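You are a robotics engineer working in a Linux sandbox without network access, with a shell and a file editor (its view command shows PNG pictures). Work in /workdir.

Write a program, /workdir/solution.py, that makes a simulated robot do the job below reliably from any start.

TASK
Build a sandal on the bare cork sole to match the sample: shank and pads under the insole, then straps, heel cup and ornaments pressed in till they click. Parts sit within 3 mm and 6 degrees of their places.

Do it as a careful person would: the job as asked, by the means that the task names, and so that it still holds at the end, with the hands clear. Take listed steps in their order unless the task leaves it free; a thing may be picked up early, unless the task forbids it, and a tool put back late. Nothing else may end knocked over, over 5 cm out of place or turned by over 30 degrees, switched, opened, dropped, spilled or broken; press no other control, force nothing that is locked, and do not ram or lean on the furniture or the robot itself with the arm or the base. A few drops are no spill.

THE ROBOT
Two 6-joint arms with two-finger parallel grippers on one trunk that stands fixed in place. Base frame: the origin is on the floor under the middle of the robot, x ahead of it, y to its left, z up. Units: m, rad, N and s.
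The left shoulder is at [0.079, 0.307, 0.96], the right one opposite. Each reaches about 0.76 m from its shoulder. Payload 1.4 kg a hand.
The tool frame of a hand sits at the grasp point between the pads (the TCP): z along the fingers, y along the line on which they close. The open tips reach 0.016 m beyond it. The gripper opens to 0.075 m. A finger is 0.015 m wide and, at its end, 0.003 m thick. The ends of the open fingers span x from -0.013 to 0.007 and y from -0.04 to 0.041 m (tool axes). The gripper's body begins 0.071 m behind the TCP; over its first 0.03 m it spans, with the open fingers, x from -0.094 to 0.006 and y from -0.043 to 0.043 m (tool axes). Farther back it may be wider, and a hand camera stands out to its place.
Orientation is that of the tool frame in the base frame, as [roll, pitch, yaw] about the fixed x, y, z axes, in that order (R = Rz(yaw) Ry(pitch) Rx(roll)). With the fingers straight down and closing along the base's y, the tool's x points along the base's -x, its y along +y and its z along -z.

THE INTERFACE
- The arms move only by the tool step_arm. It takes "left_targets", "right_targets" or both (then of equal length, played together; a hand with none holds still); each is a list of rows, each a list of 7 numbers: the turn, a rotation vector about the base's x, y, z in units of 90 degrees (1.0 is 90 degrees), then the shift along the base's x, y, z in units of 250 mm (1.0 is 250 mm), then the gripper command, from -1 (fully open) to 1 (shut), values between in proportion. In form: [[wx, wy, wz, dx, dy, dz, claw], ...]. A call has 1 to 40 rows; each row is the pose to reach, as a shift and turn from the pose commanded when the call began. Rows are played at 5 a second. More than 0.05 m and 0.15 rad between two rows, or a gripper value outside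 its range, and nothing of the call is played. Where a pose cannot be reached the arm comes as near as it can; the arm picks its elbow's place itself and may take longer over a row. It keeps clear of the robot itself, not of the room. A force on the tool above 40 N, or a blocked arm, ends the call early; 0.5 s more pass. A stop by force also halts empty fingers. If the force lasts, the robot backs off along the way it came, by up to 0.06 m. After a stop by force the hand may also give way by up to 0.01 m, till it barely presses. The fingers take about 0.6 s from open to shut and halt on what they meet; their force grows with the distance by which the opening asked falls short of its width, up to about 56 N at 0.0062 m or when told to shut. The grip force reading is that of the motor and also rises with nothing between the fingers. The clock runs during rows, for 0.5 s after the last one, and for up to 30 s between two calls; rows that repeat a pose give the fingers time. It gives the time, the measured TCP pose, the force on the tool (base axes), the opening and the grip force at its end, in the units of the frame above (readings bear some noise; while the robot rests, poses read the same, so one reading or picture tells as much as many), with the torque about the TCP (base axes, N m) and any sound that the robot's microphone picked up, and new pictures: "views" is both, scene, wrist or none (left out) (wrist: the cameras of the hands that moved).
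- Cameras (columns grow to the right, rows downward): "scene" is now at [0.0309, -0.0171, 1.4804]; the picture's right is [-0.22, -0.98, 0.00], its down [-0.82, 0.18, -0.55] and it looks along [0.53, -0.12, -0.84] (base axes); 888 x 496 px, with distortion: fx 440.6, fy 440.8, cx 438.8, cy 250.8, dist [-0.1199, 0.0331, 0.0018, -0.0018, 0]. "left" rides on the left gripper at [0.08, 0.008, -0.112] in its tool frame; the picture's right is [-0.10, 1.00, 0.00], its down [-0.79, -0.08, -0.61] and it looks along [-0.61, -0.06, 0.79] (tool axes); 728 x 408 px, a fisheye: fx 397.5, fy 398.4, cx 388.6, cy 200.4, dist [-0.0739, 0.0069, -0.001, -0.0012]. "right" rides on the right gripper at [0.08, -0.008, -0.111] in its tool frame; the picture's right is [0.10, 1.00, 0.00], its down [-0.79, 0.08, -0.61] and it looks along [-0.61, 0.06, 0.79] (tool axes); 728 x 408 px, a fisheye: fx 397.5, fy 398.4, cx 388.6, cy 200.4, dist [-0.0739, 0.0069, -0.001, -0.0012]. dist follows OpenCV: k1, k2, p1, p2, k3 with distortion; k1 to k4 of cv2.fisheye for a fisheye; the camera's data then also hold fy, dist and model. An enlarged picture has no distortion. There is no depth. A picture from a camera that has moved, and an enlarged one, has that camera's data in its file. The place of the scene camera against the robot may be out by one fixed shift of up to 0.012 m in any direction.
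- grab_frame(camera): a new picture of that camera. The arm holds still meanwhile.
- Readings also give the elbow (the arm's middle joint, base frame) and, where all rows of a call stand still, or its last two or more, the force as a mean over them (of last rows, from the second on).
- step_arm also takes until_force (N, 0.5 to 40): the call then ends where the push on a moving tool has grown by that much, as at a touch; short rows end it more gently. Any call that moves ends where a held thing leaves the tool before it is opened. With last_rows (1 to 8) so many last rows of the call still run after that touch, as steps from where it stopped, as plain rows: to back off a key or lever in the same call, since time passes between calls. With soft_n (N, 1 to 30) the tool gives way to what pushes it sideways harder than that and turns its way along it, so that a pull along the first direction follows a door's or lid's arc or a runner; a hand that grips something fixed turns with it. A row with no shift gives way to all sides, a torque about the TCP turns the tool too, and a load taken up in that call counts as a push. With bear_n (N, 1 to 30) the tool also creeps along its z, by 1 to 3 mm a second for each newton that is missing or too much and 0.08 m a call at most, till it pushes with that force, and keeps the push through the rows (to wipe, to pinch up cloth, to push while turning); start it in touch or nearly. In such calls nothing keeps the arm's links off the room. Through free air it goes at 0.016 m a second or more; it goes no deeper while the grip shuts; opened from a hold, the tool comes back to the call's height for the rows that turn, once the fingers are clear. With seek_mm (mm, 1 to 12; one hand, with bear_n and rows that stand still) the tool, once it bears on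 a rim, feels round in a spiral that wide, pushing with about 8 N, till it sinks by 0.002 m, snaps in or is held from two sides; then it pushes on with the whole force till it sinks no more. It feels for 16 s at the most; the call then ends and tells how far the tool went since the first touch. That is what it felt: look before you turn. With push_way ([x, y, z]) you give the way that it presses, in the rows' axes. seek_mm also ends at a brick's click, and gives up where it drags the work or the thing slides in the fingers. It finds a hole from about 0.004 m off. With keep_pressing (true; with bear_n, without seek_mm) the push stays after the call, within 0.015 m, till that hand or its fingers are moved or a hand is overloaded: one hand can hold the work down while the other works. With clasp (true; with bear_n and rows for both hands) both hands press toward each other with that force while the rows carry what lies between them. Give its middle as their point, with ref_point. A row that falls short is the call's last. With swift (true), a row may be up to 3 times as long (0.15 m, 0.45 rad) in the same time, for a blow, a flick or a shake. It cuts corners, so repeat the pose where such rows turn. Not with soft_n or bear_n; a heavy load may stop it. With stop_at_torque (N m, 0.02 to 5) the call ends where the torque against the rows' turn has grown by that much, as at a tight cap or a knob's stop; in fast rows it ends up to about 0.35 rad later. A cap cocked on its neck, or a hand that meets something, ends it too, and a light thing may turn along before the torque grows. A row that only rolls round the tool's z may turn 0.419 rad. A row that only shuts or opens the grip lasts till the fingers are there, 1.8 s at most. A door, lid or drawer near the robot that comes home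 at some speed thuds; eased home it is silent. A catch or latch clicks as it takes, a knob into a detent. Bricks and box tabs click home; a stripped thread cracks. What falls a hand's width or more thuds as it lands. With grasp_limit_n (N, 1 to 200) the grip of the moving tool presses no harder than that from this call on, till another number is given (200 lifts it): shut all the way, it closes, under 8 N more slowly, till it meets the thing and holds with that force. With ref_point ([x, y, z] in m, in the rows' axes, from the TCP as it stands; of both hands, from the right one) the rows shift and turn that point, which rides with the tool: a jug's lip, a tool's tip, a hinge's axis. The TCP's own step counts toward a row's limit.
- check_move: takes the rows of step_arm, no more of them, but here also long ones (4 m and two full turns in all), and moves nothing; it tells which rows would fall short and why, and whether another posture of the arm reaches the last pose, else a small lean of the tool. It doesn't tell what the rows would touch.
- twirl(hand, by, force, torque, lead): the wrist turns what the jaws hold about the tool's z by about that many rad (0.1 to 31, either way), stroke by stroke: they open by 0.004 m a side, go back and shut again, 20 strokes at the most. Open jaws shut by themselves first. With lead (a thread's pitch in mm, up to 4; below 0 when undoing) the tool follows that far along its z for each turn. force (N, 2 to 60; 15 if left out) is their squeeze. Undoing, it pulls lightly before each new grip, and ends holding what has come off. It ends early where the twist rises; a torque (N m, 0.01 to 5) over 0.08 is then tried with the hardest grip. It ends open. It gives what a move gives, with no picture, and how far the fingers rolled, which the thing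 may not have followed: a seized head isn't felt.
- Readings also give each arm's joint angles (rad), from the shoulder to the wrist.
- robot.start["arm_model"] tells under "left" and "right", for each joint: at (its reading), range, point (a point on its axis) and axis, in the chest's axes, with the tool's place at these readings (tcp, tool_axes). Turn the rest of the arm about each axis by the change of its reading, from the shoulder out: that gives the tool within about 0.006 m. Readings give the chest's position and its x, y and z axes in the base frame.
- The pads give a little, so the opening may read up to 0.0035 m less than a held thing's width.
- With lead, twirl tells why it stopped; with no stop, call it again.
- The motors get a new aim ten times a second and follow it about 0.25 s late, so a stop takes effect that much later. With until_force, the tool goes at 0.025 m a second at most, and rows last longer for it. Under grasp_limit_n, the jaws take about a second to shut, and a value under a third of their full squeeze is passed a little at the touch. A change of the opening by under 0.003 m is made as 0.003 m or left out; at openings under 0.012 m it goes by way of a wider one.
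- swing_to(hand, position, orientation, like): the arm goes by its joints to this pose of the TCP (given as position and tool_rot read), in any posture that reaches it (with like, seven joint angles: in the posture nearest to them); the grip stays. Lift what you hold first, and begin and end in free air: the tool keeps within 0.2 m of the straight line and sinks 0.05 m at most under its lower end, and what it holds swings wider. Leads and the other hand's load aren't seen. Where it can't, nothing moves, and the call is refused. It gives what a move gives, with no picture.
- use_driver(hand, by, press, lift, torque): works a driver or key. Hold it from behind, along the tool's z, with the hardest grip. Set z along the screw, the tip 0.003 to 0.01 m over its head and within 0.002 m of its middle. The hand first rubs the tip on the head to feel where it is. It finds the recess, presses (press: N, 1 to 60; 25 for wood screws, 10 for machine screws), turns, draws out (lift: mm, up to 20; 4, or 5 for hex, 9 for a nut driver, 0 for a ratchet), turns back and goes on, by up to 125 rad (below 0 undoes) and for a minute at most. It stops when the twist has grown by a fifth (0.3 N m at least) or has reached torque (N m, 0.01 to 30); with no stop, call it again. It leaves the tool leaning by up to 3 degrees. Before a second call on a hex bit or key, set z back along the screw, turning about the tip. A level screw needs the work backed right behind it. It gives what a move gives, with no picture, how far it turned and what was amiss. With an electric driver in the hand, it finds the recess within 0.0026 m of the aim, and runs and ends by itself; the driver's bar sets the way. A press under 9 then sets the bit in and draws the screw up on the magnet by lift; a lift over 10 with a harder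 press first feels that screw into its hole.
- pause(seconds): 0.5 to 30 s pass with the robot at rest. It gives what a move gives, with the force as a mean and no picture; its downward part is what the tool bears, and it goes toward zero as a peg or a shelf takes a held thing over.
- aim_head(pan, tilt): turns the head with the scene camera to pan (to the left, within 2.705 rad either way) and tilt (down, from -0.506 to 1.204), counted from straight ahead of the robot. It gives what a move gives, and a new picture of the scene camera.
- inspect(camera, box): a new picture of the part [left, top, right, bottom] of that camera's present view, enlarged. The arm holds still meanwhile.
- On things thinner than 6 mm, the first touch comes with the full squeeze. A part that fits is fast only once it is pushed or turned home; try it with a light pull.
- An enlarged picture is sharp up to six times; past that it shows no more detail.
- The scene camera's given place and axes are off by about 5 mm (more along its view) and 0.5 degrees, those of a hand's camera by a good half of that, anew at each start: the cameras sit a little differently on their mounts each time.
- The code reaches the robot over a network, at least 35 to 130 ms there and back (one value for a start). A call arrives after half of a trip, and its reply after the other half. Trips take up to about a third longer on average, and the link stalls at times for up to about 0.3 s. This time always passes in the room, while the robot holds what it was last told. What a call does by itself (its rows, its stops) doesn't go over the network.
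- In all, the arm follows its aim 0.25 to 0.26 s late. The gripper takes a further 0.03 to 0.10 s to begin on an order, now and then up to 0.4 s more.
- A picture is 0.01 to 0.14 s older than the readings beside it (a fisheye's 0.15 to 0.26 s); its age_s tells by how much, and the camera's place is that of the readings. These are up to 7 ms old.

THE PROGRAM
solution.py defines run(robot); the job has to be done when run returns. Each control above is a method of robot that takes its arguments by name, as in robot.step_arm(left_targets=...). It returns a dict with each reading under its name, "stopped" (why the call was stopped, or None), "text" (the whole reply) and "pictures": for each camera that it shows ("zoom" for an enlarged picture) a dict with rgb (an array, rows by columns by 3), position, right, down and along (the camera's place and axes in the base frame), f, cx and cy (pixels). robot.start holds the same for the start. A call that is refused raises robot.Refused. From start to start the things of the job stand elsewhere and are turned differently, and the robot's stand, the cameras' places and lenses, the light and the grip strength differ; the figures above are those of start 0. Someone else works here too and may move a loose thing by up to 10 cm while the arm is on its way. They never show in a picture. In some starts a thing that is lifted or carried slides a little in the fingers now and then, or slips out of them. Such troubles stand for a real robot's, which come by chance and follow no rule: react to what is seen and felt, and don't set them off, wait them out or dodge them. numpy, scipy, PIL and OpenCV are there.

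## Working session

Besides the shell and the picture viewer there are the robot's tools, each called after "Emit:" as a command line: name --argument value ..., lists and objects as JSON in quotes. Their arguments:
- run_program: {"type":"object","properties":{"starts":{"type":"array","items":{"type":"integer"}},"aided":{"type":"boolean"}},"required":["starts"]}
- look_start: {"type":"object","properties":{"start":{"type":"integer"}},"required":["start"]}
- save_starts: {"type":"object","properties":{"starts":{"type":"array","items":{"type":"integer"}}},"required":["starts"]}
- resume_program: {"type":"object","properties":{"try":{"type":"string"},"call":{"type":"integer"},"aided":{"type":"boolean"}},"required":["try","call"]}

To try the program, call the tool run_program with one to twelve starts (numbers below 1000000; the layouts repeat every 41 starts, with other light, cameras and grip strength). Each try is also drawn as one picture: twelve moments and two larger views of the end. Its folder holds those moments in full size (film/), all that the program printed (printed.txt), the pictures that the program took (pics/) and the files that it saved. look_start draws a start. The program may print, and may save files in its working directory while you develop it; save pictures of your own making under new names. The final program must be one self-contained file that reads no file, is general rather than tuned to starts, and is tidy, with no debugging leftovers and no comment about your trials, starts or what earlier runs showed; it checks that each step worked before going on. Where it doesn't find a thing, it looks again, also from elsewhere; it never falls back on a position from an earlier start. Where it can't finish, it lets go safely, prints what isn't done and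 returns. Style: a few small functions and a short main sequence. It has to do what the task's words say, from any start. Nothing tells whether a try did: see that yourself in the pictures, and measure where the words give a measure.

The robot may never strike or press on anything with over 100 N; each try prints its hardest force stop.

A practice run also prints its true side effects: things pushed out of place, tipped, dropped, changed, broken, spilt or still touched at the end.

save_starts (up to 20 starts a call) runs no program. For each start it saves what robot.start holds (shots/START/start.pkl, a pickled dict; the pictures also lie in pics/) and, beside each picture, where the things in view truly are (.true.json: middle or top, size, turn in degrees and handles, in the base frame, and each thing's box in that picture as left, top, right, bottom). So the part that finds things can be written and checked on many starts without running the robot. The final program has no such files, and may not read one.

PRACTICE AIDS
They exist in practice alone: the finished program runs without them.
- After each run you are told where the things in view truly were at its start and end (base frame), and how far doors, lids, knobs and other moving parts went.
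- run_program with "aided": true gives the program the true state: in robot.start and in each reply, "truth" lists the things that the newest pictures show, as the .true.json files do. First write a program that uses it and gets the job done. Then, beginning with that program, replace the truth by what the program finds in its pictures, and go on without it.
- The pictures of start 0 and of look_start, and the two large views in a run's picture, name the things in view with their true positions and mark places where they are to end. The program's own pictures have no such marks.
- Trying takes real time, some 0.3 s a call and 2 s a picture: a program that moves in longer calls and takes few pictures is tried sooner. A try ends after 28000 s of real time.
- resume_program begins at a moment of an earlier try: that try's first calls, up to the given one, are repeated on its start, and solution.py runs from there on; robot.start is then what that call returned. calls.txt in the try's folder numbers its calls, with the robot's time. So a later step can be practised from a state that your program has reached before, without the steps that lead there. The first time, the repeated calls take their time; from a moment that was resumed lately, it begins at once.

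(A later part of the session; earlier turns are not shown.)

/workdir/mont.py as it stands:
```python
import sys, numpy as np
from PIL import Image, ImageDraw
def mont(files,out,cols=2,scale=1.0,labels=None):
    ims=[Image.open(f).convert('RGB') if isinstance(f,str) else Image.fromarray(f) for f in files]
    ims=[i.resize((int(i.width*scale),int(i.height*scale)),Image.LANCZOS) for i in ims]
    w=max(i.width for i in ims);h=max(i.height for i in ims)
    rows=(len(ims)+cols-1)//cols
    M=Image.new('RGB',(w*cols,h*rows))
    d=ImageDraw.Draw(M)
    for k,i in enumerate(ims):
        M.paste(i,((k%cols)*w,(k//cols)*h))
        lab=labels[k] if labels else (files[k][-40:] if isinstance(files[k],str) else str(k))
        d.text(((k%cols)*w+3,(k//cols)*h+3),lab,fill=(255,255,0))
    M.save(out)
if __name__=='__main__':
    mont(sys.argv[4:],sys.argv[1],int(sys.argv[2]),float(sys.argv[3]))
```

View /workdir/v/m.png

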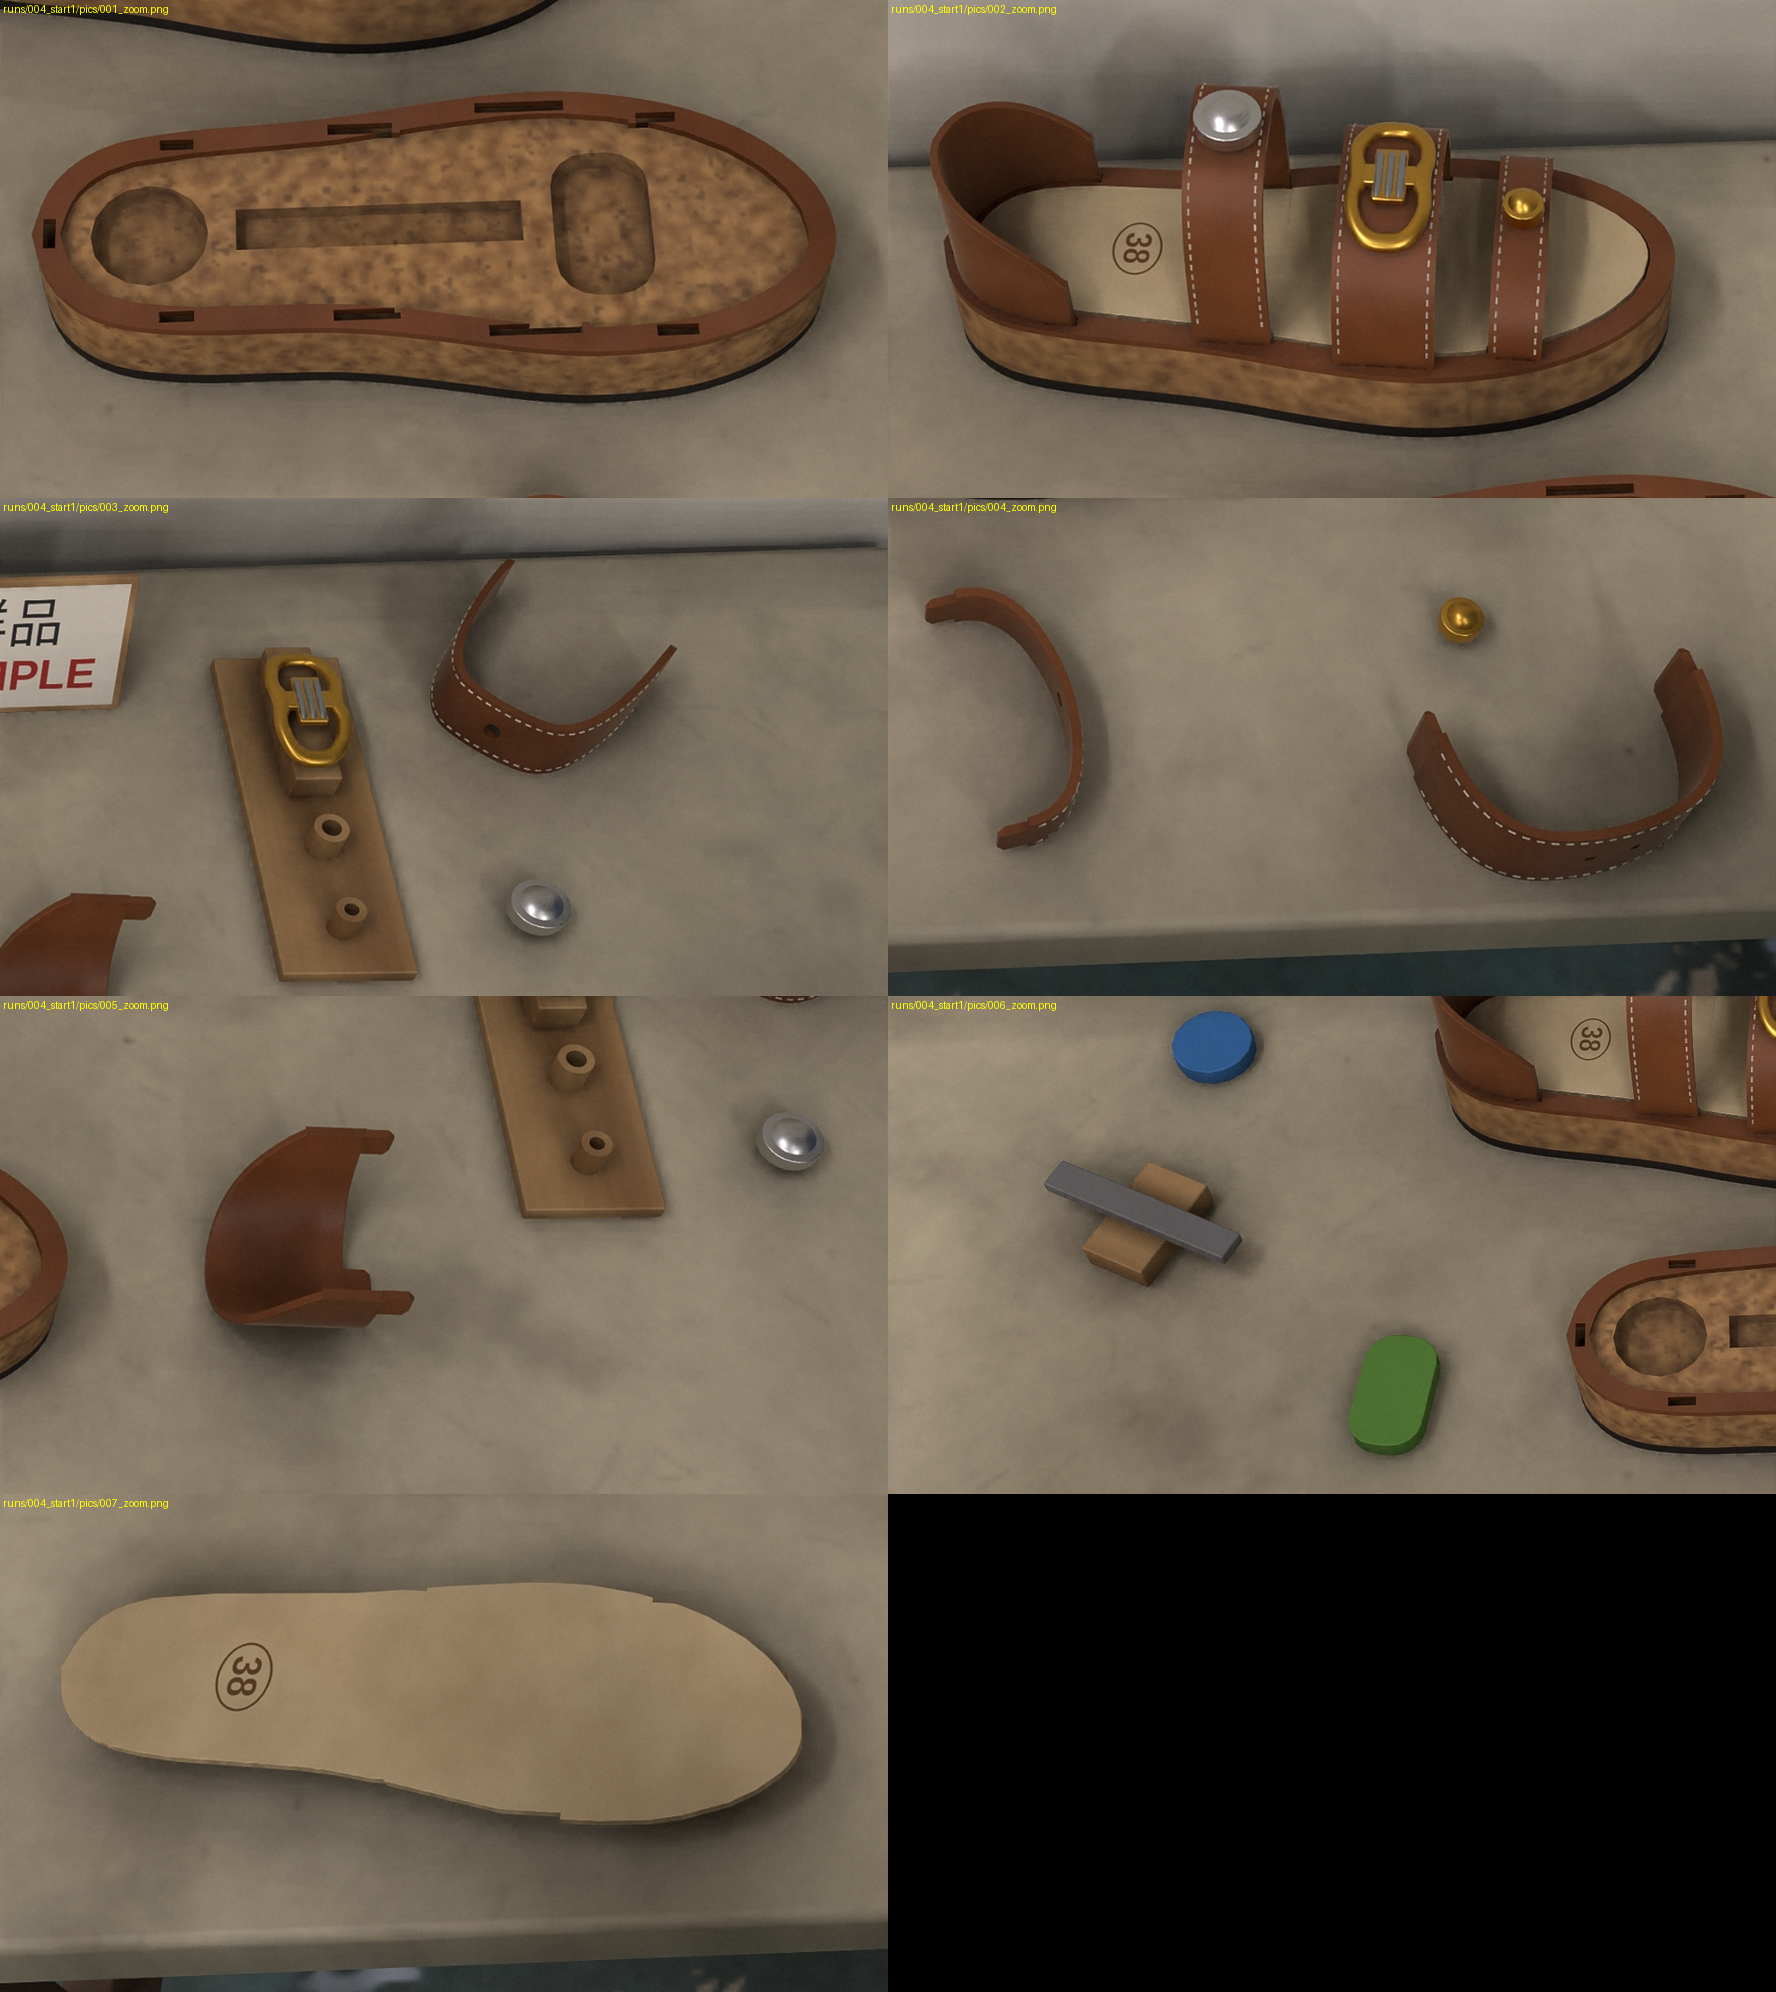

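```bash
mkdir -p /workdir/dev; cd /workdir; cat > dev/x0.py <<'E'
"""exploration helpers"""
import numpy as np, pickle, os, sys, time, cv2
from scipy.spatial.transform import Rotation as Rot
np.set_printoptions(precision=4,suppress=True,linewidth=200)
def T_(R=None,p=None):
    T=np.eye(4)
    if R is not None: T[:3,:3]=R
    if p is not None: T[:3,3]=p
    return T
def rv(v): return Rot.from_rotvec(v).as_matrix()
def vr(R): return Rot.from_matrix(R).as_rotvec()
def Rz(a): return rv([0,0,a])
def Ry(a): return rv([0,a,0])
def Rx(a): return rv([a,0,0])
DOWN=np.diag([-1.,1,-1])
class Bot:
    def __init__(s,robot):
        s.r=robot; s.st=dict(robot.start); s.grip={'left':-1,'right':-1}; s.log=[]; s.n=0
    def call(s,name,tag=None,**k):
        t=time.time()
        r=getattr(s.r,name)(**k); s.n+=1
        s.st.update(r)
        e={kk:v for kk,v in s.st.items() if kk not in('pictures',)}
        e['pictures']=r.get('pictures',{}); e['call']=name; e['args']=k; e['tag']=tag; e['n']=s.n; e['wall']=time.time()-t
        s.log.append(e)
        return r
    def save(s): pickle.dump(s.log,open('log.pkl','wb'))
    def pose(s,h): return T_(Rot.from_euler('xyz',s.st[h+'_tool_rot']).as_matrix(),s.st[h+'_position'])
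    def rel(s,h,dp,dr=(0,0,0),grip=None,step=0.04,astep=0.13,hold=0,**k):
        if grip is not None: s.grip[h]=grip
        dp=np.array(dp,float);dr=np.array(dr,float)
        n=int(max(1,np.ceil(np.linalg.norm(dp)/step),np.ceil(np.linalg.norm(dr)/astep)))
        rows=[list(dr*(i/n)/(np.pi/2))+list(dp*(i/n)/0.25)+[s.grip[h]] for i in range(1,n+1)]
        rows+=[rows[-1]]*hold
        r=s.call('step_arm',**{h+'_targets':[[float(x) for x in row] for row in rows]},**k)
        if r['stopped']: print('STOP',r['stopped'])
        return r
    def go(s,h,T,it=1,**k):
        for i in range(it):
            P=s.pose(h)
            r=s.rel(h,T[:3,3]-P[:3,3],vr(T[:3,:3]@P[:3,:3].T),**k)
            P=s.pose(h)
            print(h,'err',(P[:3,3]-T[:3,3])*1000,np.degrees(vr(P[:3,:3]@T[:3,:3].T)),'F',s.st[h+'_ft_force'],'t',s.st['time_s'],round(s.log[-1]['wall'],2))
        return r
    def zoom(s,cam,box,tag=None):
        return s.call('inspect',tag=tag,camera=cam,box=[int(x) for x in box])['pictures']['zoom']
    def frame(s,cam,tag=None):
        return s.call('grab_frame',tag=tag,camera=cam)['pictures'][cam]
def camT(p): return T_(np.array([p['right'],p['down'],p['along']]).T,p['position'])
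def project(p,X,T=None):
    T=camT(p) if T is None else T
    Y=(np.atleast_2d(X)-T[:3,3])@T[:3,:3]
    x=Y[:,:2]/Y[:,2:]
    m=p.get('model'); d=p.get('dist')
    if m=='fisheye':
        r=np.linalg.norm(x,axis=1,keepdims=True)+1e-12; th=np.arctan(r)
        x=x/r*th*(1+d[0]*th**2+d[1]*th**4+d[2]*th**6+d[3]*th**8)
    elif m=='radial':
        r2=(x**2).sum(1,keepdims=True); a,b=x[:,:1],x[:,1:]
        x=x*(1+d[0]*r2+d[1]*r2**2+d[4]*r2**3)+np.hstack([2*d[2]*a*b+d[3]*(r2+2*a*a),d[2]*(r2+2*b*b)+2*d[3]*a*b])
    return x*[p['f'],p.get('fy',p['f'])]+[p['cx'],p['cy']]
E
cat > solution.py <<'E'
import sys; sys.path.insert(0,'/workdir/dev')
from x0 import *
def run(robot):
    b=Bot(robot)
    try:
        T={t['name']:t for t in robot.start['truth']}
        S=np.array(T['cork sole']['centre'])
        h='right'
        for (dx,dy,z,yaw,pitch) in [(0,0,0.93,0,0),(0,0,0.86,0,0),(0.02,0,0.86,0,0.5),(0,-0.02,0.86,1.2,0),(0,0,0.86,-0.8,0),(0,0,0.86,0,-0.5)]:
            b.go(h,T_(Rz(yaw)@Ry(pitch)@DOWN,[S[0]+dx,S[1]+dy,z]),it=3)
            p=b.frame(h)
            b.zoom(h,[200,40,560,242])
        print(b.st['text'])
        r=b.rel(h,[0,0,0.02],grip=1,views='both'); print(r['text'])
    finally: b.save()
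E
```

```text
(no output)
```

Emit:
run_program --starts '[1]' --aided true

```text
start 1: the program ran to its end; ended at 26 s after 31 calls; force stops 0; side effects: none; picture: runs/005_start1/film.png
truly, at the start (base frame, m): cork sole middle [0.469, -0.041, 0.757], turned -180.0 degrees; shoe shank middle [0.551, 0.269, 0.755], turned 153.0 degrees; heel pad middle [0.648, 0.252, 0.744], turned 70.0 degrees; forefoot pad middle [0.463, 0.159, 0.744], turned -9.0 degrees; leather insole middle [0.344, 0.203, 0.756], turned 174.0 degrees; heel cup middle [0.467, -0.251, 0.763], turned 175.0 degrees; toe strap middle [0.341, -0.083, 0.749], turned 13.0 degrees; wide strap middle [0.309, -0.253, 0.757], turned -78.0 degrees; instep strap middle [0.621, -0.466, 0.753], turned -133.0 degrees; small dome stud middle [0.367, -0.228, 0.747], turned -10.0 degrees; sandal buckle middle [0.601, -0.367, 0.762], turned 178.0 degrees; large dome stud middle [0.514, -0.439, 0.747], turned -109.0 degrees; insole rest middle [0.344, 0.204, 0.747], turned -96.0 degrees; vacuum flask middle [0.4, -0.82, 1.086], turned 0.0 degrees; ornament stand middle [0.564, -0.366, 0.749], turned -92.0 degrees; shank block middle [0.551, 0.269, 0.746], turned -117.0 degrees
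truly, at the end (base frame, m): cork sole middle [0.469, -0.041, 0.757], turned -180.0 degrees; shoe shank middle [0.551, 0.269, 0.755], turned 153.0 degrees; heel pad middle [0.648, 0.252, 0.744], turned 70.0 degrees; forefoot pad middle [0.463, 0.159, 0.744], turned -9.0 degrees; leather insole middle [0.344, 0.203, 0.756], turned 174.0 degrees; heel cup middle [0.467, -0.251, 0.763], turned 175.0 degrees; toe strap middle [0.341, -0.083, 0.749], turned 13.0 degrees; wide strap middle [0.309, -0.253, 0.757], turned -78.0 degrees; instep strap middle [0.621, -0.466, 0.753], turned -133.0 degrees; small dome stud middle [0.367, -0.228, 0.747], turned -10.0 degrees; sandal buckle middle [0.601, -0.367, 0.762], turned 178.0 degrees; large dome stud middle [0.514, -0.439, 0.747], turned -109.0 degrees; finished sandal middle [0.614, 0.021, 0.795], turned 174.0 degrees; sample sign middle [0.64, -0.255, 0.765], turned -90.0 degrees; insole rest middle [0.344, 0.204, 0.747], turned -96.0 degrees; shank block middle [0.551, 0.269, 0.746], turned -117.0 degrees
right err [-24.6 -49.9   5.6] [ 0.6637 -0.6881 -0.0873] F [-4.4, -2.5, -1.7] t 3.0 0.94
right err [-22.1 -46.    4.4] [ 0.8912 -1.2048 -0.1965] F [-3.1, -1.5, -0.6] t 3.8 0.24
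right err [-19.6 -42.2   3.1] [ 1.1769 -1.6063 -0.1893] F [-5.1, -2.6, -2.1] t 4.6 0.26
right err [-1.7 -8.5 15.1] [ 1.1212 -1.6051 -0.0755] F [0.9, 0.4, -0.5] t 6.0 0.39
right err [ 1.2 -2.7  5.9] [ 1.1229 -2.0051  0.043 ] F [-3.6, -3.7, -0.7] t 7.2 0.66
right err [ 1.4 -2.3  4.4] [ 1.1241 -2.0044  0.1109] F [-3.9, -2.5, -0.4] t 8.0 0.29
right err [-25.4  -6.1  -3.7] [  0.0561 -28.6479   0.0809] F [-0.3, -1.2, -0.6] t 8.9 0.33
right err [-25.6  -6.2  -2.8] [  0.1122 -28.6478   0.0665] F [-4.6, -2.1, -1.7] t 9.8 0.33
right err [-19.5  -2.9   2.9] [  1.0156 -30.2506  -0.1493] F [0.3, 0.1, -0.2] t 10.6 0.28
right err [-14.5  -7.6  -4.8] [-4.0765 -0.018  -0.8321] F [0.9, -0.2, -0.1] t 13.4 0.77
right err [-1.5  3.8  9.7] [ 0.1853 -1.454   1.0575] F [-5.5, -3.6, 0.6] t 14.1 0.55
right err [ 1.2 -1.6 -2.9] [-0.4065  0.3782  0.1476] F [-3.3, -2.7, -1.6] t 14.9 0.3
right err [18.  -6.1 -5.5] [-0.8839 -5.9586 86.2243] F [-3.5, -1.4, 0.3] t 16.7 0.53
right err [-22.2 -13.   -8. ] [4.1629 3.7736 0.2422] F [4.8, 2.5, -0.1] t 19.6 0.95
right err [ 4.1 -2.  13.9] [ 1.4462 -1.6767 -0.8338] F [-4.4, -2.9, -0.7] t 20.4 0.55
right err [ -1.6   0.8 -13.2] [-1.033   1.2675 -1.333 ] F [2.3, 1.6, -0.2] t 22.8 0.71
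right err [0.2 0.  0.4] [-0.6301 -0.3474  0.3164] F [1.6, 1.7, -0.1] t 23.5 0.28
right err [-0.8  0.2  0.2] [-0.5308 -0.232   0.3149] F [0.5, 0.5, 0.0] t 24.3 0.28
1.70 times; it has an f, cx and cy of its own
time_s: 25.8
left_position: [0.2818, 0.4382, 1.0219]
left_tool_rot: [3.126, 0.002, -3.14]
left_ft_force: [0.5, 0.1, -0.4]
left_moment: [-0.02, 0.0, 0.02]
left_width: 0.075
left_finger_force: 0.0
left_joint angles: [-0.473, 0.108, 0.0, 1.545, 1.48, 1.583, -0.471]
left_elbow: [0.1029, 0.3221, 1.2219]
right_position: [0.4665, -0.0432, 0.8745]
right_tool_rot: [-3.129, 0.499, -3.131]
right_ft_force: [0.4, -0.6, -1.0]
right_moment: [0.0, -0.01, 0.0]
right_width: 0.0
right_finger_force: 42.1
right_joint angles: [0.616, 0.623, 0.0, 1.449, 0.656, 1.857, 0.548]
right_elbow: [0.2021, -0.1989, 1.1741]
right joints allow a turn about the tool's z of: [1.396, -2.618]
chest position: [-0.0001, -0.0002, 0.9599]
chest axes: [[1.0, 0.0, 0.0], [0.0, 1.0, 0.0], [0.0, 0.0, 1.0]]
head pan, tilt: [-0.037, 1.066]
```

```bash
cd /workdir; ls runs/005_start1/pics/*.png | tr '\n' ' '; cd runs/005_start1/pics; python3 ../../../mont.py /workdir/v/m.png 2 1.2 $(ls *right.png | tail -7) $(ls *scene.png | tail -1)
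```

```text
runs/005_start1/pics/000_left.png runs/005_start1/pics/000_right.png runs/005_start1/pics/000_scene.png runs/005_start1/pics/004_right.png runs/005_start1/pics/005_zoom.png runs/005_start1/pics/010_right.png runs/005_start1/pics/011_zoom.png runs/005_start1/pics/015_right.png runs/005_start1/pics/016_zoom.png runs/005_start1/pics/021_right.png runs/005_start1/pics/022_zoom.png runs/005_start1/pics/027_right.png runs/005_start1/pics/028_zoom.png runs/005_start1/pics/032_right.png runs/005_start1/pics/033_zoom.png runs/005_start1/pics/034_right.png runs/005_start1/pics/034_scene.png 
```

View /workdir/v/m.png

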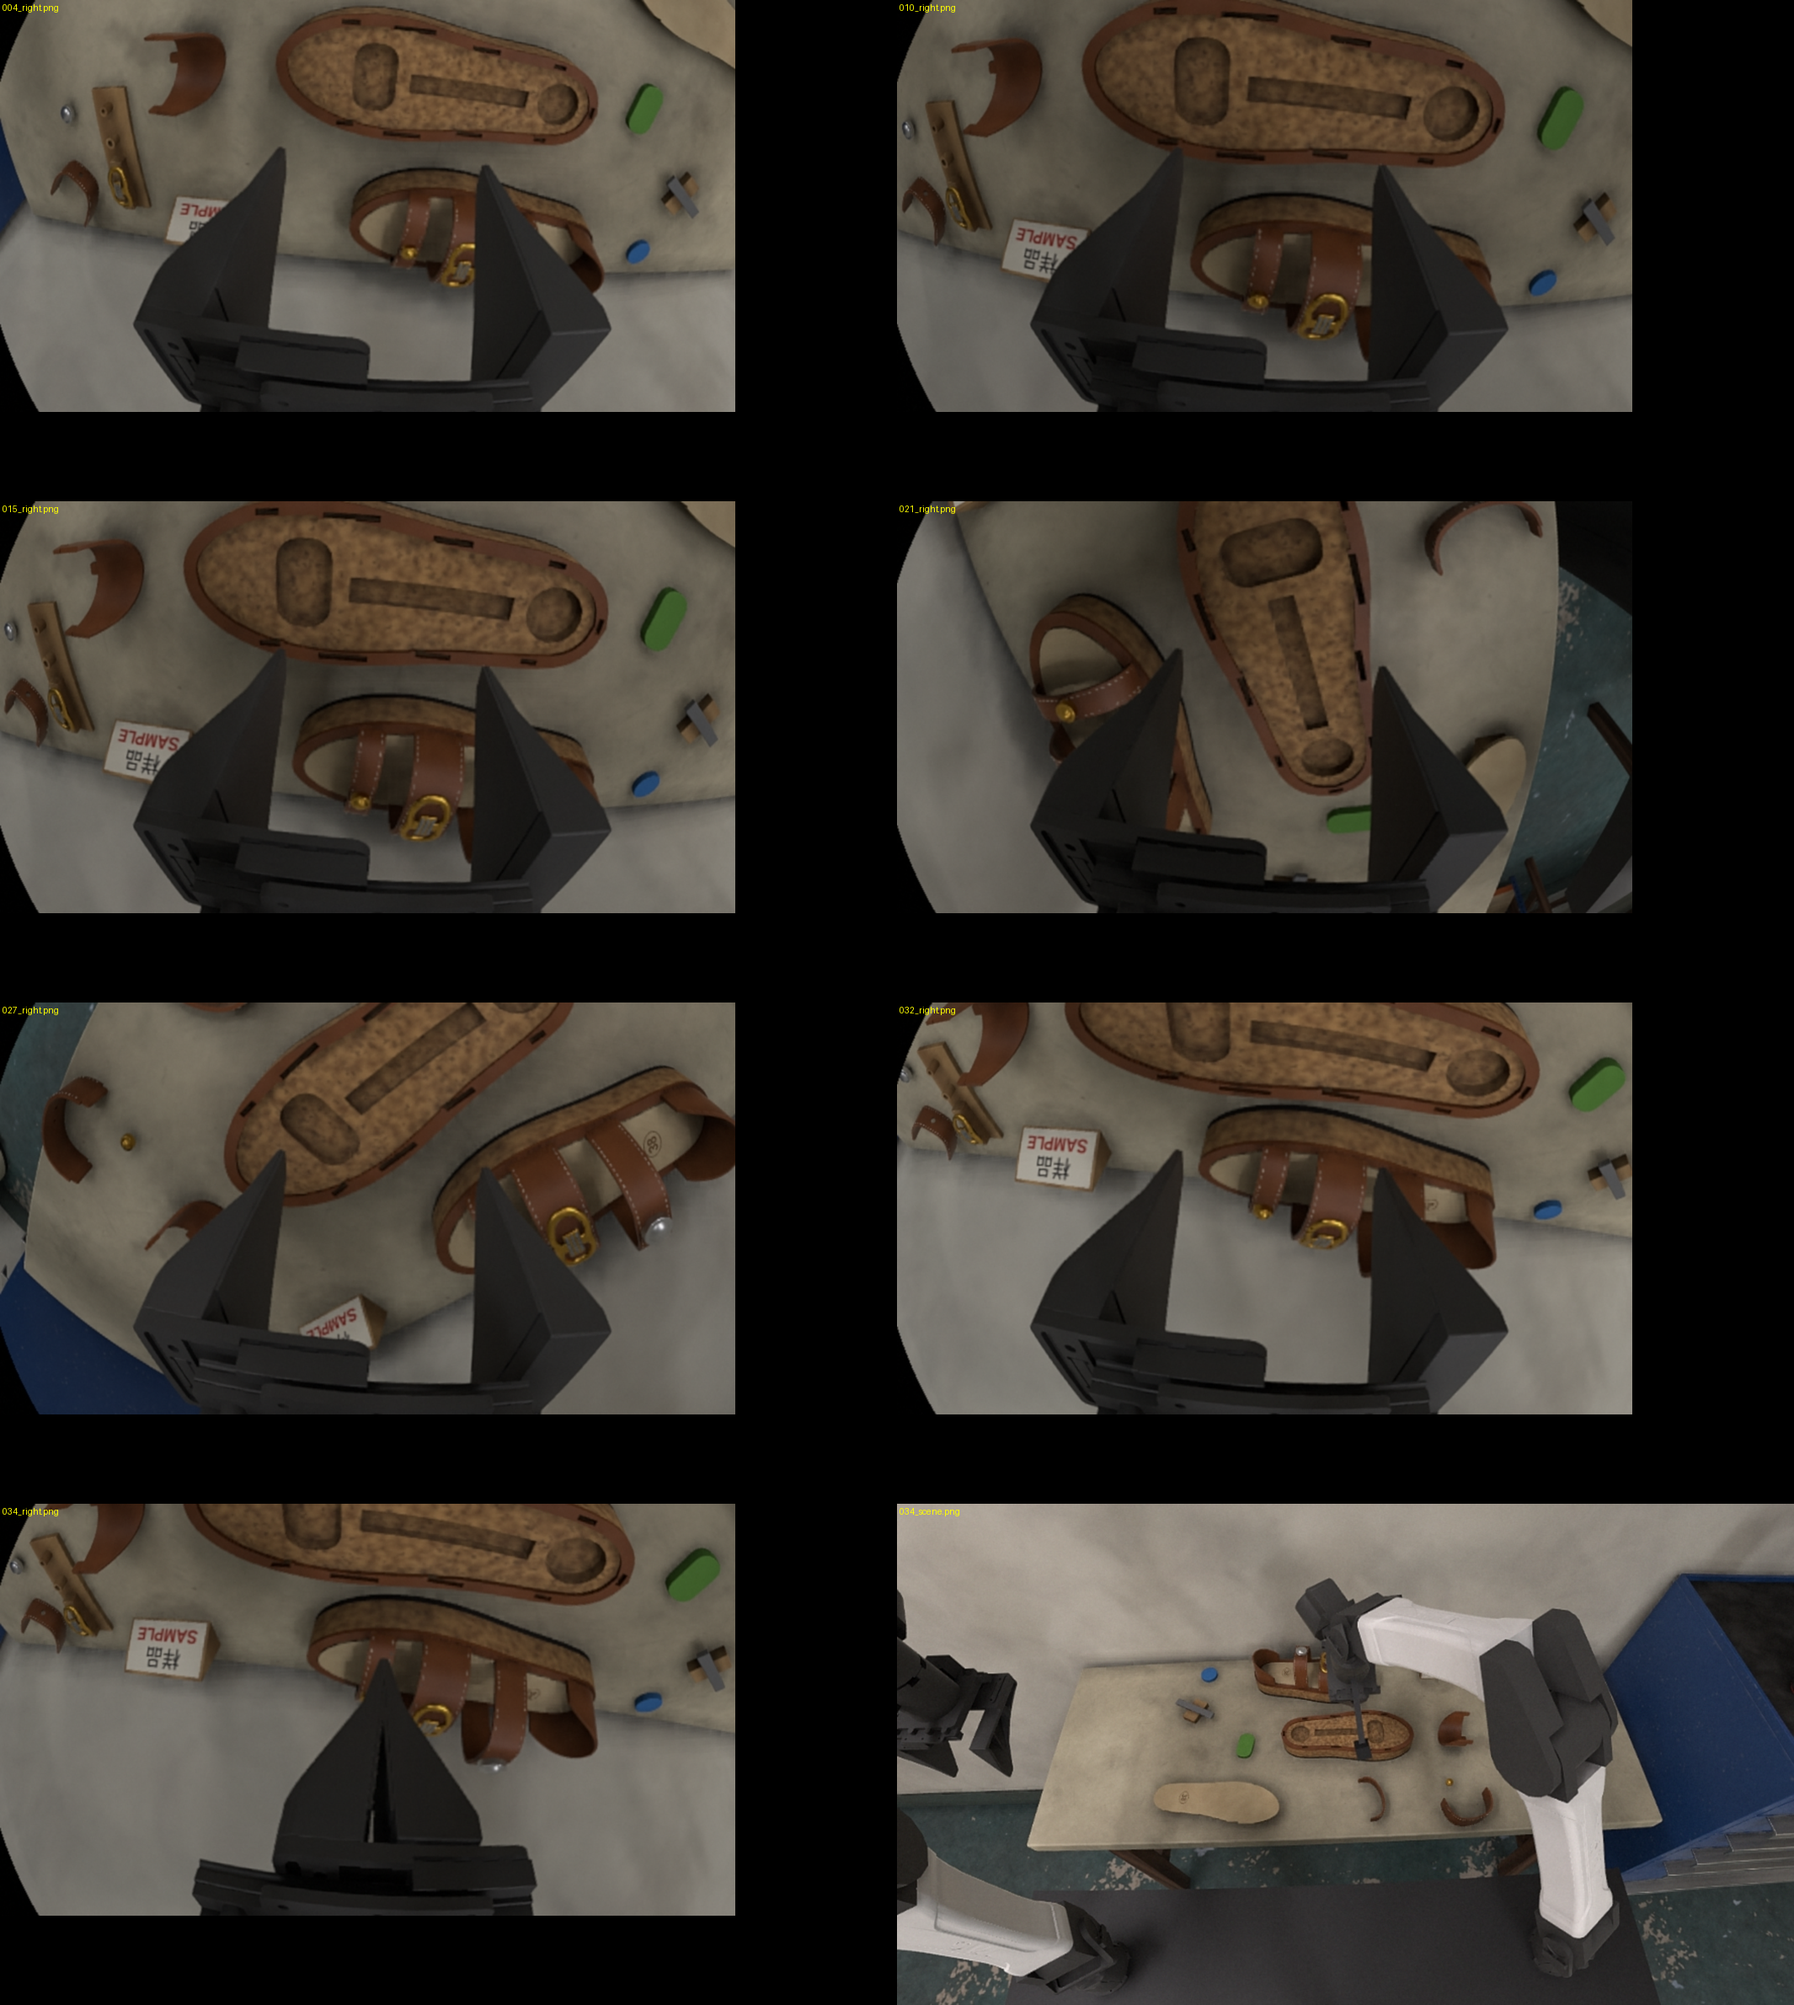

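```bash
cd /workdir; cat > dev/kin.py <<'E'
from x0 import *
J6=[0,1,3,4,5,6]
class Kin:
    def __init__(s,m,chest):
        s.at=np.array(m['at'])[J6]; s.rng=np.array(m['range'])[J6]
        s.pt=np.array(m['point'])[J6]+chest; a=np.array(m['axis'])[J6]; s.ax=a/np.linalg.norm(a,axis=1,keepdims=True)
        R=np.array(m['tool_axes']).T; U,_,V=np.linalg.svd(R)
        s.T0=T_(U@V,np.array(m['tcp'])+chest)
    def fk(s,q,jac=False):
        T=np.eye(4);A=[];P=[]
        for i in range(6):
            A.append(T[:3,:3]@s.ax[i]);P.append(T[:3,:3]@s.pt[i]+T[:3,3])
            R=rv(s.ax[i]*(q[i]-s.at[i])); T=T@T_(R,s.pt[i]-R@s.pt[i])
        T=T@s.T0
        if not jac: return T
        A=np.array(A);P=np.array(P)
        return T,np.vstack([np.cross(A,T[:3,3]-P).T,A.T]),P
    def ik(s,T,q):
        q=np.array(q,float)
        for i in range(30):
            X,J,_=s.fk(q,True); e=np.r_[T[:3,3]-X[:3,3],vr(T[:3,:3]@X[:3,:3].T)]
            if np.abs(e).max()<1e-8: break
            d=np.linalg.solve(J.T@J+1e-6*np.eye(6),J.T@e); q+=d*min(1,0.5/np.abs(d).max())
        return q
E
python3 - <<'E'
import sys; sys.path.insert(0,'dev')
from kin import *
L=pickle.load(open('runs/005_start1/log.pkl','rb'))
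K=Kin(L[0]['arm_model']['right'],np.array([0,0,0.96]))
for e in L:
    if e['call']!='step_arm': continue
    q=np.array(e['right_joint angles'])[J6]; T=K.fk(q); R=Rot.from_euler('xyz',e['right_tool_rot']).as_matrix()
    print(q,(T[:3,3]-e['right_position'])*1000,np.degrees(vr(T[:3,:3]@R.T)),e['right_moment'])
for s in [0,1,2,3]:
  d=pickle.load(open(f'shots/{s}/start.pkl','rb'))
  for h in ['left','right']:
    K=Kin(d['arm_model'][h],np.array([0,0,0.96]))
    q=np.array([0,0,np.pi/2,0,np.pi/2,0]); T,J,P=K.fk(q,True)
    print(s,h,T[:3].ravel()); 
    if s==0: print(P); print(J[3:].T)
    p=d['pictures'][h]; X=T_(Rot.from_euler('xyz',d[h+'_tool_rot']).as_matrix(),d[h+'_position'])
    print('   cam',(np.linalg.inv(X)@camT(p))[:3].ravel(),p['f'],p['cx'],p['cy'],p['dist'])
E
```

```text
[0.452 0.892 0.717 1.517 1.566 0.456] [-0.1845 -0.1342 -0.0804] [-0.0271  0.0019 -0.1358] [0.01, -0.01, 0.01]
[0.457 0.908 0.693 1.517 1.566 0.461] [-0.0181 -0.0685 -0.4895] [-0.0485  0.1103 -0.025 ] [0.05, -0.03, 0.0]
[0.461 0.922 0.67  1.515 1.566 0.464] [ 0.5899 -0.2223 -0.2548] [-0.0501 -0.0497  0.0251] [0.05, -0.03, 0.02]
[0.506 1.141 0.483 1.484 1.569 0.508] [-0.117  -0.0648  0.3234] [-0.099  -0.0319 -0.0349] [0.05, -0.1, 0.03]
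[0.515 1.175 0.456 1.471 1.573 0.513] [-0.2837  0.078  -0.6944] [-0.1214 -0.038   0.0707] [0.09, -0.16, 0.01]
[0.515 1.18  0.45  1.471 1.571 0.513] [-0.0379  0.3125 -0.1516] [ 0.0064 -0.0315  0.0073] [0.1, -0.21, 0.05]
[0.515 1.187 0.475 1.482 1.571 0.513] [-0.4956  0.0049 -0.2756] [-0.1147  0.1094  0.0276] [0.07, -0.09, 0.01]
[0.513 1.182 0.482 1.478 1.569 0.513] [ 0.0963 -0.3839 -0.4853] [-0.0158  0.066  -0.087 ] [0.06, -0.13, 0.0]
[0.513 1.185 0.449 1.475 1.569 0.513] [ 0.1191 -0.2348 -0.5873] [-0.0044  0.0229 -0.0995] [0.07, -0.14, 0.06]
[ 0.604  1.061  0.735  1.386  1.628 -0.581] [0.174  0.0522 0.4045] [0.0618 0.0276 0.0424] [0.0, 0.01, -0.01]
[ 0.595  1.079  0.632  1.408  1.583 -0.623] [ 0.1204 -0.4033 -0.6227] [-0.0544 -0.0169 -0.0307] [-0.05, -0.03, -0.01]
[ 0.579  1.147  0.552  1.452  1.573 -0.623] [ 0.2744 -0.2073 -0.2955] [ 0.0032 -0.001  -0.0283] [-0.02, -0.05, -0.01]
[ 0.548  1.244  0.354  1.449  1.566 -0.159] [-0.3498  0.2584  0.1485] [-0.0647  0.006   0.064 ] [0.14, -0.21, 0.02]
[0.442 0.901 1.058 1.213 1.478 1.236] [ 0.0849 -0.0894 -0.5179] [-0.0924  0.0557  0.03  ] [-0.03, 0.04, 0.02]
[0.466 0.96  0.843 1.304 1.56  1.283] [-0.1273 -0.0606 -0.6368] [ 0.0102  0.1927 -0.1228] [0.04, 0.01, 0.02]
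[0.62  0.689 1.449 0.621 1.864 0.581] [-0.3892  0.131  -0.5692] [-0.0559  0.0457  0.013 ] [0.05, 0.03, -0.02]
[0.618 0.648 1.468 0.604 1.862 0.546] [0.1039 0.2547 0.1209] [-0.0239 -0.075   0.0497] [-0.05, 0.0, -0.02]
[0.618 0.646 1.471 0.604 1.861 0.548] [ 0.4198 -0.1398  0.3105] [-0.058  -0.1145 -0.0252] [-0.04, 0.05, -0.01]
[0.616 0.623 1.449 0.656 1.857 0.548] [-0.4517  0.069  -0.0286] [-0.0157  0.0485  0.0084] [0.0, -0.01, 0.0]
0 left [-0.0001 -0.0001  1.      0.5653 -0.0001  1.      0.0001  0.3    -1.     -0.0001 -0.0001  1.2399]
[[0.06   0.3    0.9191]
 [0.08   0.2999 0.96  ]
 [0.08   0.3    1.224 ]
 [0.325  0.3    1.2839]
 [0.3989 0.3    1.3234]
 [0.4342 0.3    1.2839]]
[[ 0.      0.     -1.    ]
 [-0.0001  1.      0.    ]
 [-0.0001  1.     -0.    ]
 [-0.0001  1.      0.    ]
 [ 0.0001  0.      1.    ]
 [-1.     -0.0001  0.0001]]
   cam [-0.0966 -0.7866 -0.6099  0.0808  0.9953 -0.0763 -0.0592  0.0077  0.0001 -0.6127  0.7903 -0.1118] 397.5 388.6 200.4 [-0.0739  0.0069 -0.001  -0.0012]
0 right [-0.     -0.0001  1.      0.5653 -0.0001  1.      0.0001 -0.3    -1.     -0.0001 -0.      1.24  ]
[[ 0.06   -0.3     0.9191]
 [ 0.08   -0.3     0.96  ]
 [ 0.08   -0.3     1.224 ]
 [ 0.325  -0.3     1.284 ]
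 [ 0.399  -0.3     1.3234]
 [ 0.4343 -0.3     1.284 ]]
[[ 0.      0.      1.    ]
 [ 0.      1.      0.    ]
 [ 0.      1.     -0.    ]
 [ 0.      1.      0.    ]
 [-0.0001  0.     -1.    ]
 [ 1.      0.0001 -0.    ]]
   cam [ 0.0979 -0.7861 -0.6104  0.0792  0.9952  0.0771  0.0604 -0.0076 -0.0004 -0.6133  0.7899 -0.1118] 397.5 388.6 200.4 [-0.0739  0.0069 -0.001  -0.0012]
1 left [-0.0001  0.0001  1.      0.5654 -0.0001  1.     -0.0001  0.2999 -1.     -0.0001 -0.0001  1.24  ]
   cam [-0.0969 -0.7882 -0.6078  0.0796  0.9952 -0.0772 -0.0587  0.0082 -0.0006 -0.6107  0.7919 -0.112 ] 397.5 388.6 200.4 [-0.0739  0.0069 -0.001  -0.0012]
1 right [ 0.      0.0001  1.      0.5653 -0.0001  1.     -0.0001 -0.3    -1.     -0.0001  0.      1.24  ]
   cam [ 0.098  -0.7874 -0.6086  0.0811  0.9951  0.0783  0.059  -0.009   0.0012 -0.6114  0.7913 -0.112 ] 397.5 388.6 200.4 [-0.0739  0.0069 -0.001  -0.0012]
2 left [-0.     -0.0001  1.      0.5653  0.0001  1.      0.0001  0.3    -1.      0.0001 -0.      1.2399]
   cam [-0.0973 -0.7864 -0.61    0.0804  0.9952 -0.0762 -0.0604  0.0083  0.001  -0.6129  0.7902 -0.1117] 397.5 388.6 200.4 [-0.0739  0.0069 -0.001  -0.0012]
2 right [-0.0001 -0.      1.      0.5653  0.      1.      0.     -0.2999 -1.      0.     -0.0001  1.24  ]
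   cam [ 0.0986 -0.7871 -0.6089  0.0795  0.9951  0.0792  0.0588 -0.0088  0.002  -0.6117  0.7911 -0.112 ] 397.5 388.6 200.4 [-0.0739  0.0069 -0.001  -0.0012]
3 left [-0.     -0.      1.      0.5653  0.      1.      0.      0.3    -1.      0.     -0.      1.2401]
   cam [-0.0965 -0.787  -0.6093  0.0808  0.9953 -0.0762 -0.0592  0.0082  0.0002 -0.6123  0.7906 -0.112 ] 397.5 388.6 200.4 [-0.0739  0.0069 -0.001  -0.0012]
3 right [ 0.      0.0001  1.      0.5653 -0.0001  1.     -0.0001 -0.3    -1.     -0.0001  0.      1.2399]
   cam [ 0.0984 -0.7871 -0.6088  0.0785  0.9951  0.0782  0.0597 -0.0077  0.0005 -0.6118  0.7911 -0.1122] 397.5 388.6 200.4 [-0.0739  0.0069 -0.001  -0.0012]
```

```bash
cd /workdir; cat > solution.py <<'E'
import sys; sys.path.insert(0,'/workdir/dev')
from kin import *
def run(robot):
    b=Bot(robot)
    try:
        K={h:Kin(robot.start['arm_model'][h],np.array([0,0,0.96])) for h in('left','right')}
        C={'right':T_(Ry(-0.4)@DOWN,[0.42,-0.12,0.87]),'left':T_(Rz(0.3)@Ry(-0.2)@DOWN,[0.36,0.25,0.86])}
        Q={}
        for h in C:
            r=b.call('swing_to',hand=h,position=list(C[h][:3,3]),orientation=list(Rot.from_matrix(C[h][:3,:3]).as_euler('xyz')))
            print(r['text'])
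            Q[h]=K[h].ik(C[h],np.array(b.st[h+'_joint angles'])[J6])
        def cmd(dq,n=1,hold=0,views=None):
            a={}
            for h in C:
                T=K[h].fk(Q[h]+dq); dr=vr(T[:3,:3]@C[h][:3,:3].T); dp=T[:3,3]-C[h][:3,3]; C[h]=T
                a[h+'_targets']=[[float(x) for x in np.r_[dr/(np.pi/2)*min(1,i/n),dp/0.25*min(1,i/n),-1]] for i in range(1,n+1+hold)]
            if views: a['views']=views
            b.call('step_arm',tag=('q',{h:Q[h]+dq for h in C}),**a)
        cmd(np.zeros(6))
        for j in range(6):
            st=0.006 if j<3 else 0.012
            for k in [1,2,3,4,5,6,5,4,3,2,1,0,-1,-2,-3,-4,-5,-6,-5,-4,-3,-2,-1,0]:
                dq=np.zeros(6);dq[j]=k*st; cmd(dq,views='wrist' if k%3==0 else None)
        r=b.call('pause',seconds=3); print(r['text'])
    finally: b.save()
E
```

```text
(no output)
```

Emit:
run_program --starts '[1]' --aided true

```text
start 1: the program ran to its end; ended at 122 s after 148 calls; force stops 0; side effects: none; picture: runs/006_start1/film.png
truly, at the start (base frame, m): cork sole middle [0.469, -0.041, 0.757], turned -180.0 degrees; shoe shank middle [0.551, 0.269, 0.755], turned 153.0 degrees; heel pad middle [0.648, 0.252, 0.744], turned 70.0 degrees; forefoot pad middle [0.463, 0.159, 0.744], turned -9.0 degrees; leather insole middle [0.344, 0.203, 0.756], turned 174.0 degrees; heel cup middle [0.467, -0.251, 0.763], turned 175.0 degrees; toe strap middle [0.341, -0.083, 0.749], turned 13.0 degrees; wide strap middle [0.309, -0.253, 0.757], turned -78.0 degrees; instep strap middle [0.621, -0.466, 0.753], turned -133.0 degrees; small dome stud middle [0.367, -0.228, 0.747], turned -10.0 degrees; sandal buckle middle [0.601, -0.367, 0.762], turned 178.0 degrees; large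 dome stud middle [0.514, -0.439, 0.747], turned -109.0 degrees; insole rest middle [0.344, 0.204, 0.747], turned -96.0 degrees; vacuum flask middle [0.4, -0.82, 1.086], turned 0.0 degrees; ornament stand middle [0.564, -0.366, 0.749], turned -92.0 degrees; shank block middle [0.551, 0.269, 0.746], turned -117.0 degrees
truly, at the end (base frame, m): cork sole middle [0.469, -0.041, 0.757], turned -180.0 degrees; shoe shank middle [0.551, 0.269, 0.755], turned 153.0 degrees; heel pad middle [0.648, 0.252, 0.744], turned 70.0 degrees; forefoot pad middle [0.463, 0.159, 0.744], turned -9.0 degrees; leather insole middle [0.344, 0.203, 0.756], turned 174.0 degrees; heel cup middle [0.467, -0.251, 0.763], turned 175.0 degrees; toe strap middle [0.341, -0.083, 0.749], turned 13.0 degrees; wide strap middle [0.309, -0.253, 0.757], turned -78.0 degrees; instep strap middle [0.621, -0.466, 0.753], turned -133.0 degrees; small dome stud middle [0.367, -0.228, 0.747], turned -10.0 degrees; sandal buckle middle [0.601, -0.367, 0.762], turned 178.0 degrees; large dome stud middle [0.514, -0.439, 0.747], turned -109.0 degrees; insole rest middle [0.344, 0.204, 0.747], turned -96.0 degrees; shank block middle [0.551, 0.269, 0.746], turned -117.0 degrees; finished sandal middle [0.614, 0.021, 0.795], turned 174.0 degrees; sample sign middle [0.64, -0.255, 0.765], turned -90.0 degrees
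time_s: 1.6
left_position: [0.2817, 0.4383, 1.0218]
left_tool_rot: [3.126, 0.002, -3.14]
left_ft_force: [0.1, -0.6, 0.0]
left_moment: [-0.02, -0.02, -0.02]
left_width: 0.075
left_finger_force: 0.0
left_joint angles: [-0.473, 0.108, 0.0, 1.545, 1.48, 1.583, -0.471]
left_elbow: [0.1029, 0.3221, 1.2219]
right_position: [0.4183, -0.1222, 0.8719]
right_tool_rot: [3.135, 0.396, 3.14]
right_ft_force: [-2.0, -1.5, -0.3]
right_moment: [-0.01, 0.02, 0.02]
right_width: 0.075
right_finger_force: 0.1
right_joint angles: [0.485, 0.382, 0.0, 1.81, 0.593, 1.745, 0.454]
right_elbow: [0.165, -0.2448, 1.205]
chest position: [-0.0001, -0.0002, 0.9599]
chest axes: [[1.0, 0.0001, 0.0], [-0.0001, 1.0, 0.0], [0.0, 0.0, 1.0]]
head pan, tilt: [-0.037, 1.066]
time_s: 2.8
left_position: [0.364, 0.2494, 0.8655]
left_tool_rot: [-3.124, 0.209, -2.84]
left_ft_force: [0.0, 0.0, 0.6]
left_moment: [-0.01, 0.05, 0.0]
left_width: 0.075
left_finger_force: 0.1
left_joint angles: [0.145, 0.199, 0.0, 2.058, 0.686, 1.644, 0.436]
left_elbow: [0.132, 0.29, 1.2191]
right_position: [0.4176, -0.1208, 0.8718]
right_tool_rot: [3.135, 0.396, -3.14]
right_ft_force: [-1.9, -1.3, 0.0]
right_moment: [0.01, 0.02, 0.04]
right_width: 0.075
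right_finger_force: 0.0
right_joint angles: [0.49, 0.38, 0.0, 1.81, 0.593, 1.747, 0.454]
right_elbow: [0.164, -0.2441, 1.2051]
chest position: [-0.0001, -0.0002, 0.9599]
chest axes: [[1.0, 0.0, 0.0], [0.0, 1.0, 0.0], [0.0, 0.0, 1.0]]
head pan, tilt: [-0.037, 1.066]
time_s: 121.7
left_position: [0.3601, 0.2497, 0.8605]
left_tool_rot: [-3.138, 0.201, -2.846]
left_ft_force: [-0.5, 0.5, 0.9]
left_mean force: [0.01, 0.21, 0.14]
left_moment: [-0.01, 0.01, -0.02]
left_width: 0.075
left_finger_force: 0.1
left_joint angles: [0.15, 0.206, 0.0, 2.07, 0.682, 1.655, 0.436]
left_elbow: [0.1329, 0.2891, 1.2179]
right_position: [0.4198, -0.1196, 0.8711]
right_tool_rot: [3.141, 0.402, -3.136]
right_ft_force: [-0.9, -1.6, -0.8]
right_mean force: [-0.45, -0.5, 0.0]
right_moment: [-0.03, 0.03, -0.02]
right_width: 0.075
right_finger_force: 0.1
right_joint angles: [0.494, 0.389, 0.0, 1.801, 0.592, 1.756, 0.456]
right_elbow: [0.166, -0.2428, 1.2039]
chest position: [-0.0001, -0.0002, 0.9599]
chest axes: [[1.0, 0.0, 0.0], [0.0, 1.0, 0.0], [0.0, 0.0, 1.0]]
head pan, tilt: [-0.037, 1.066]
```

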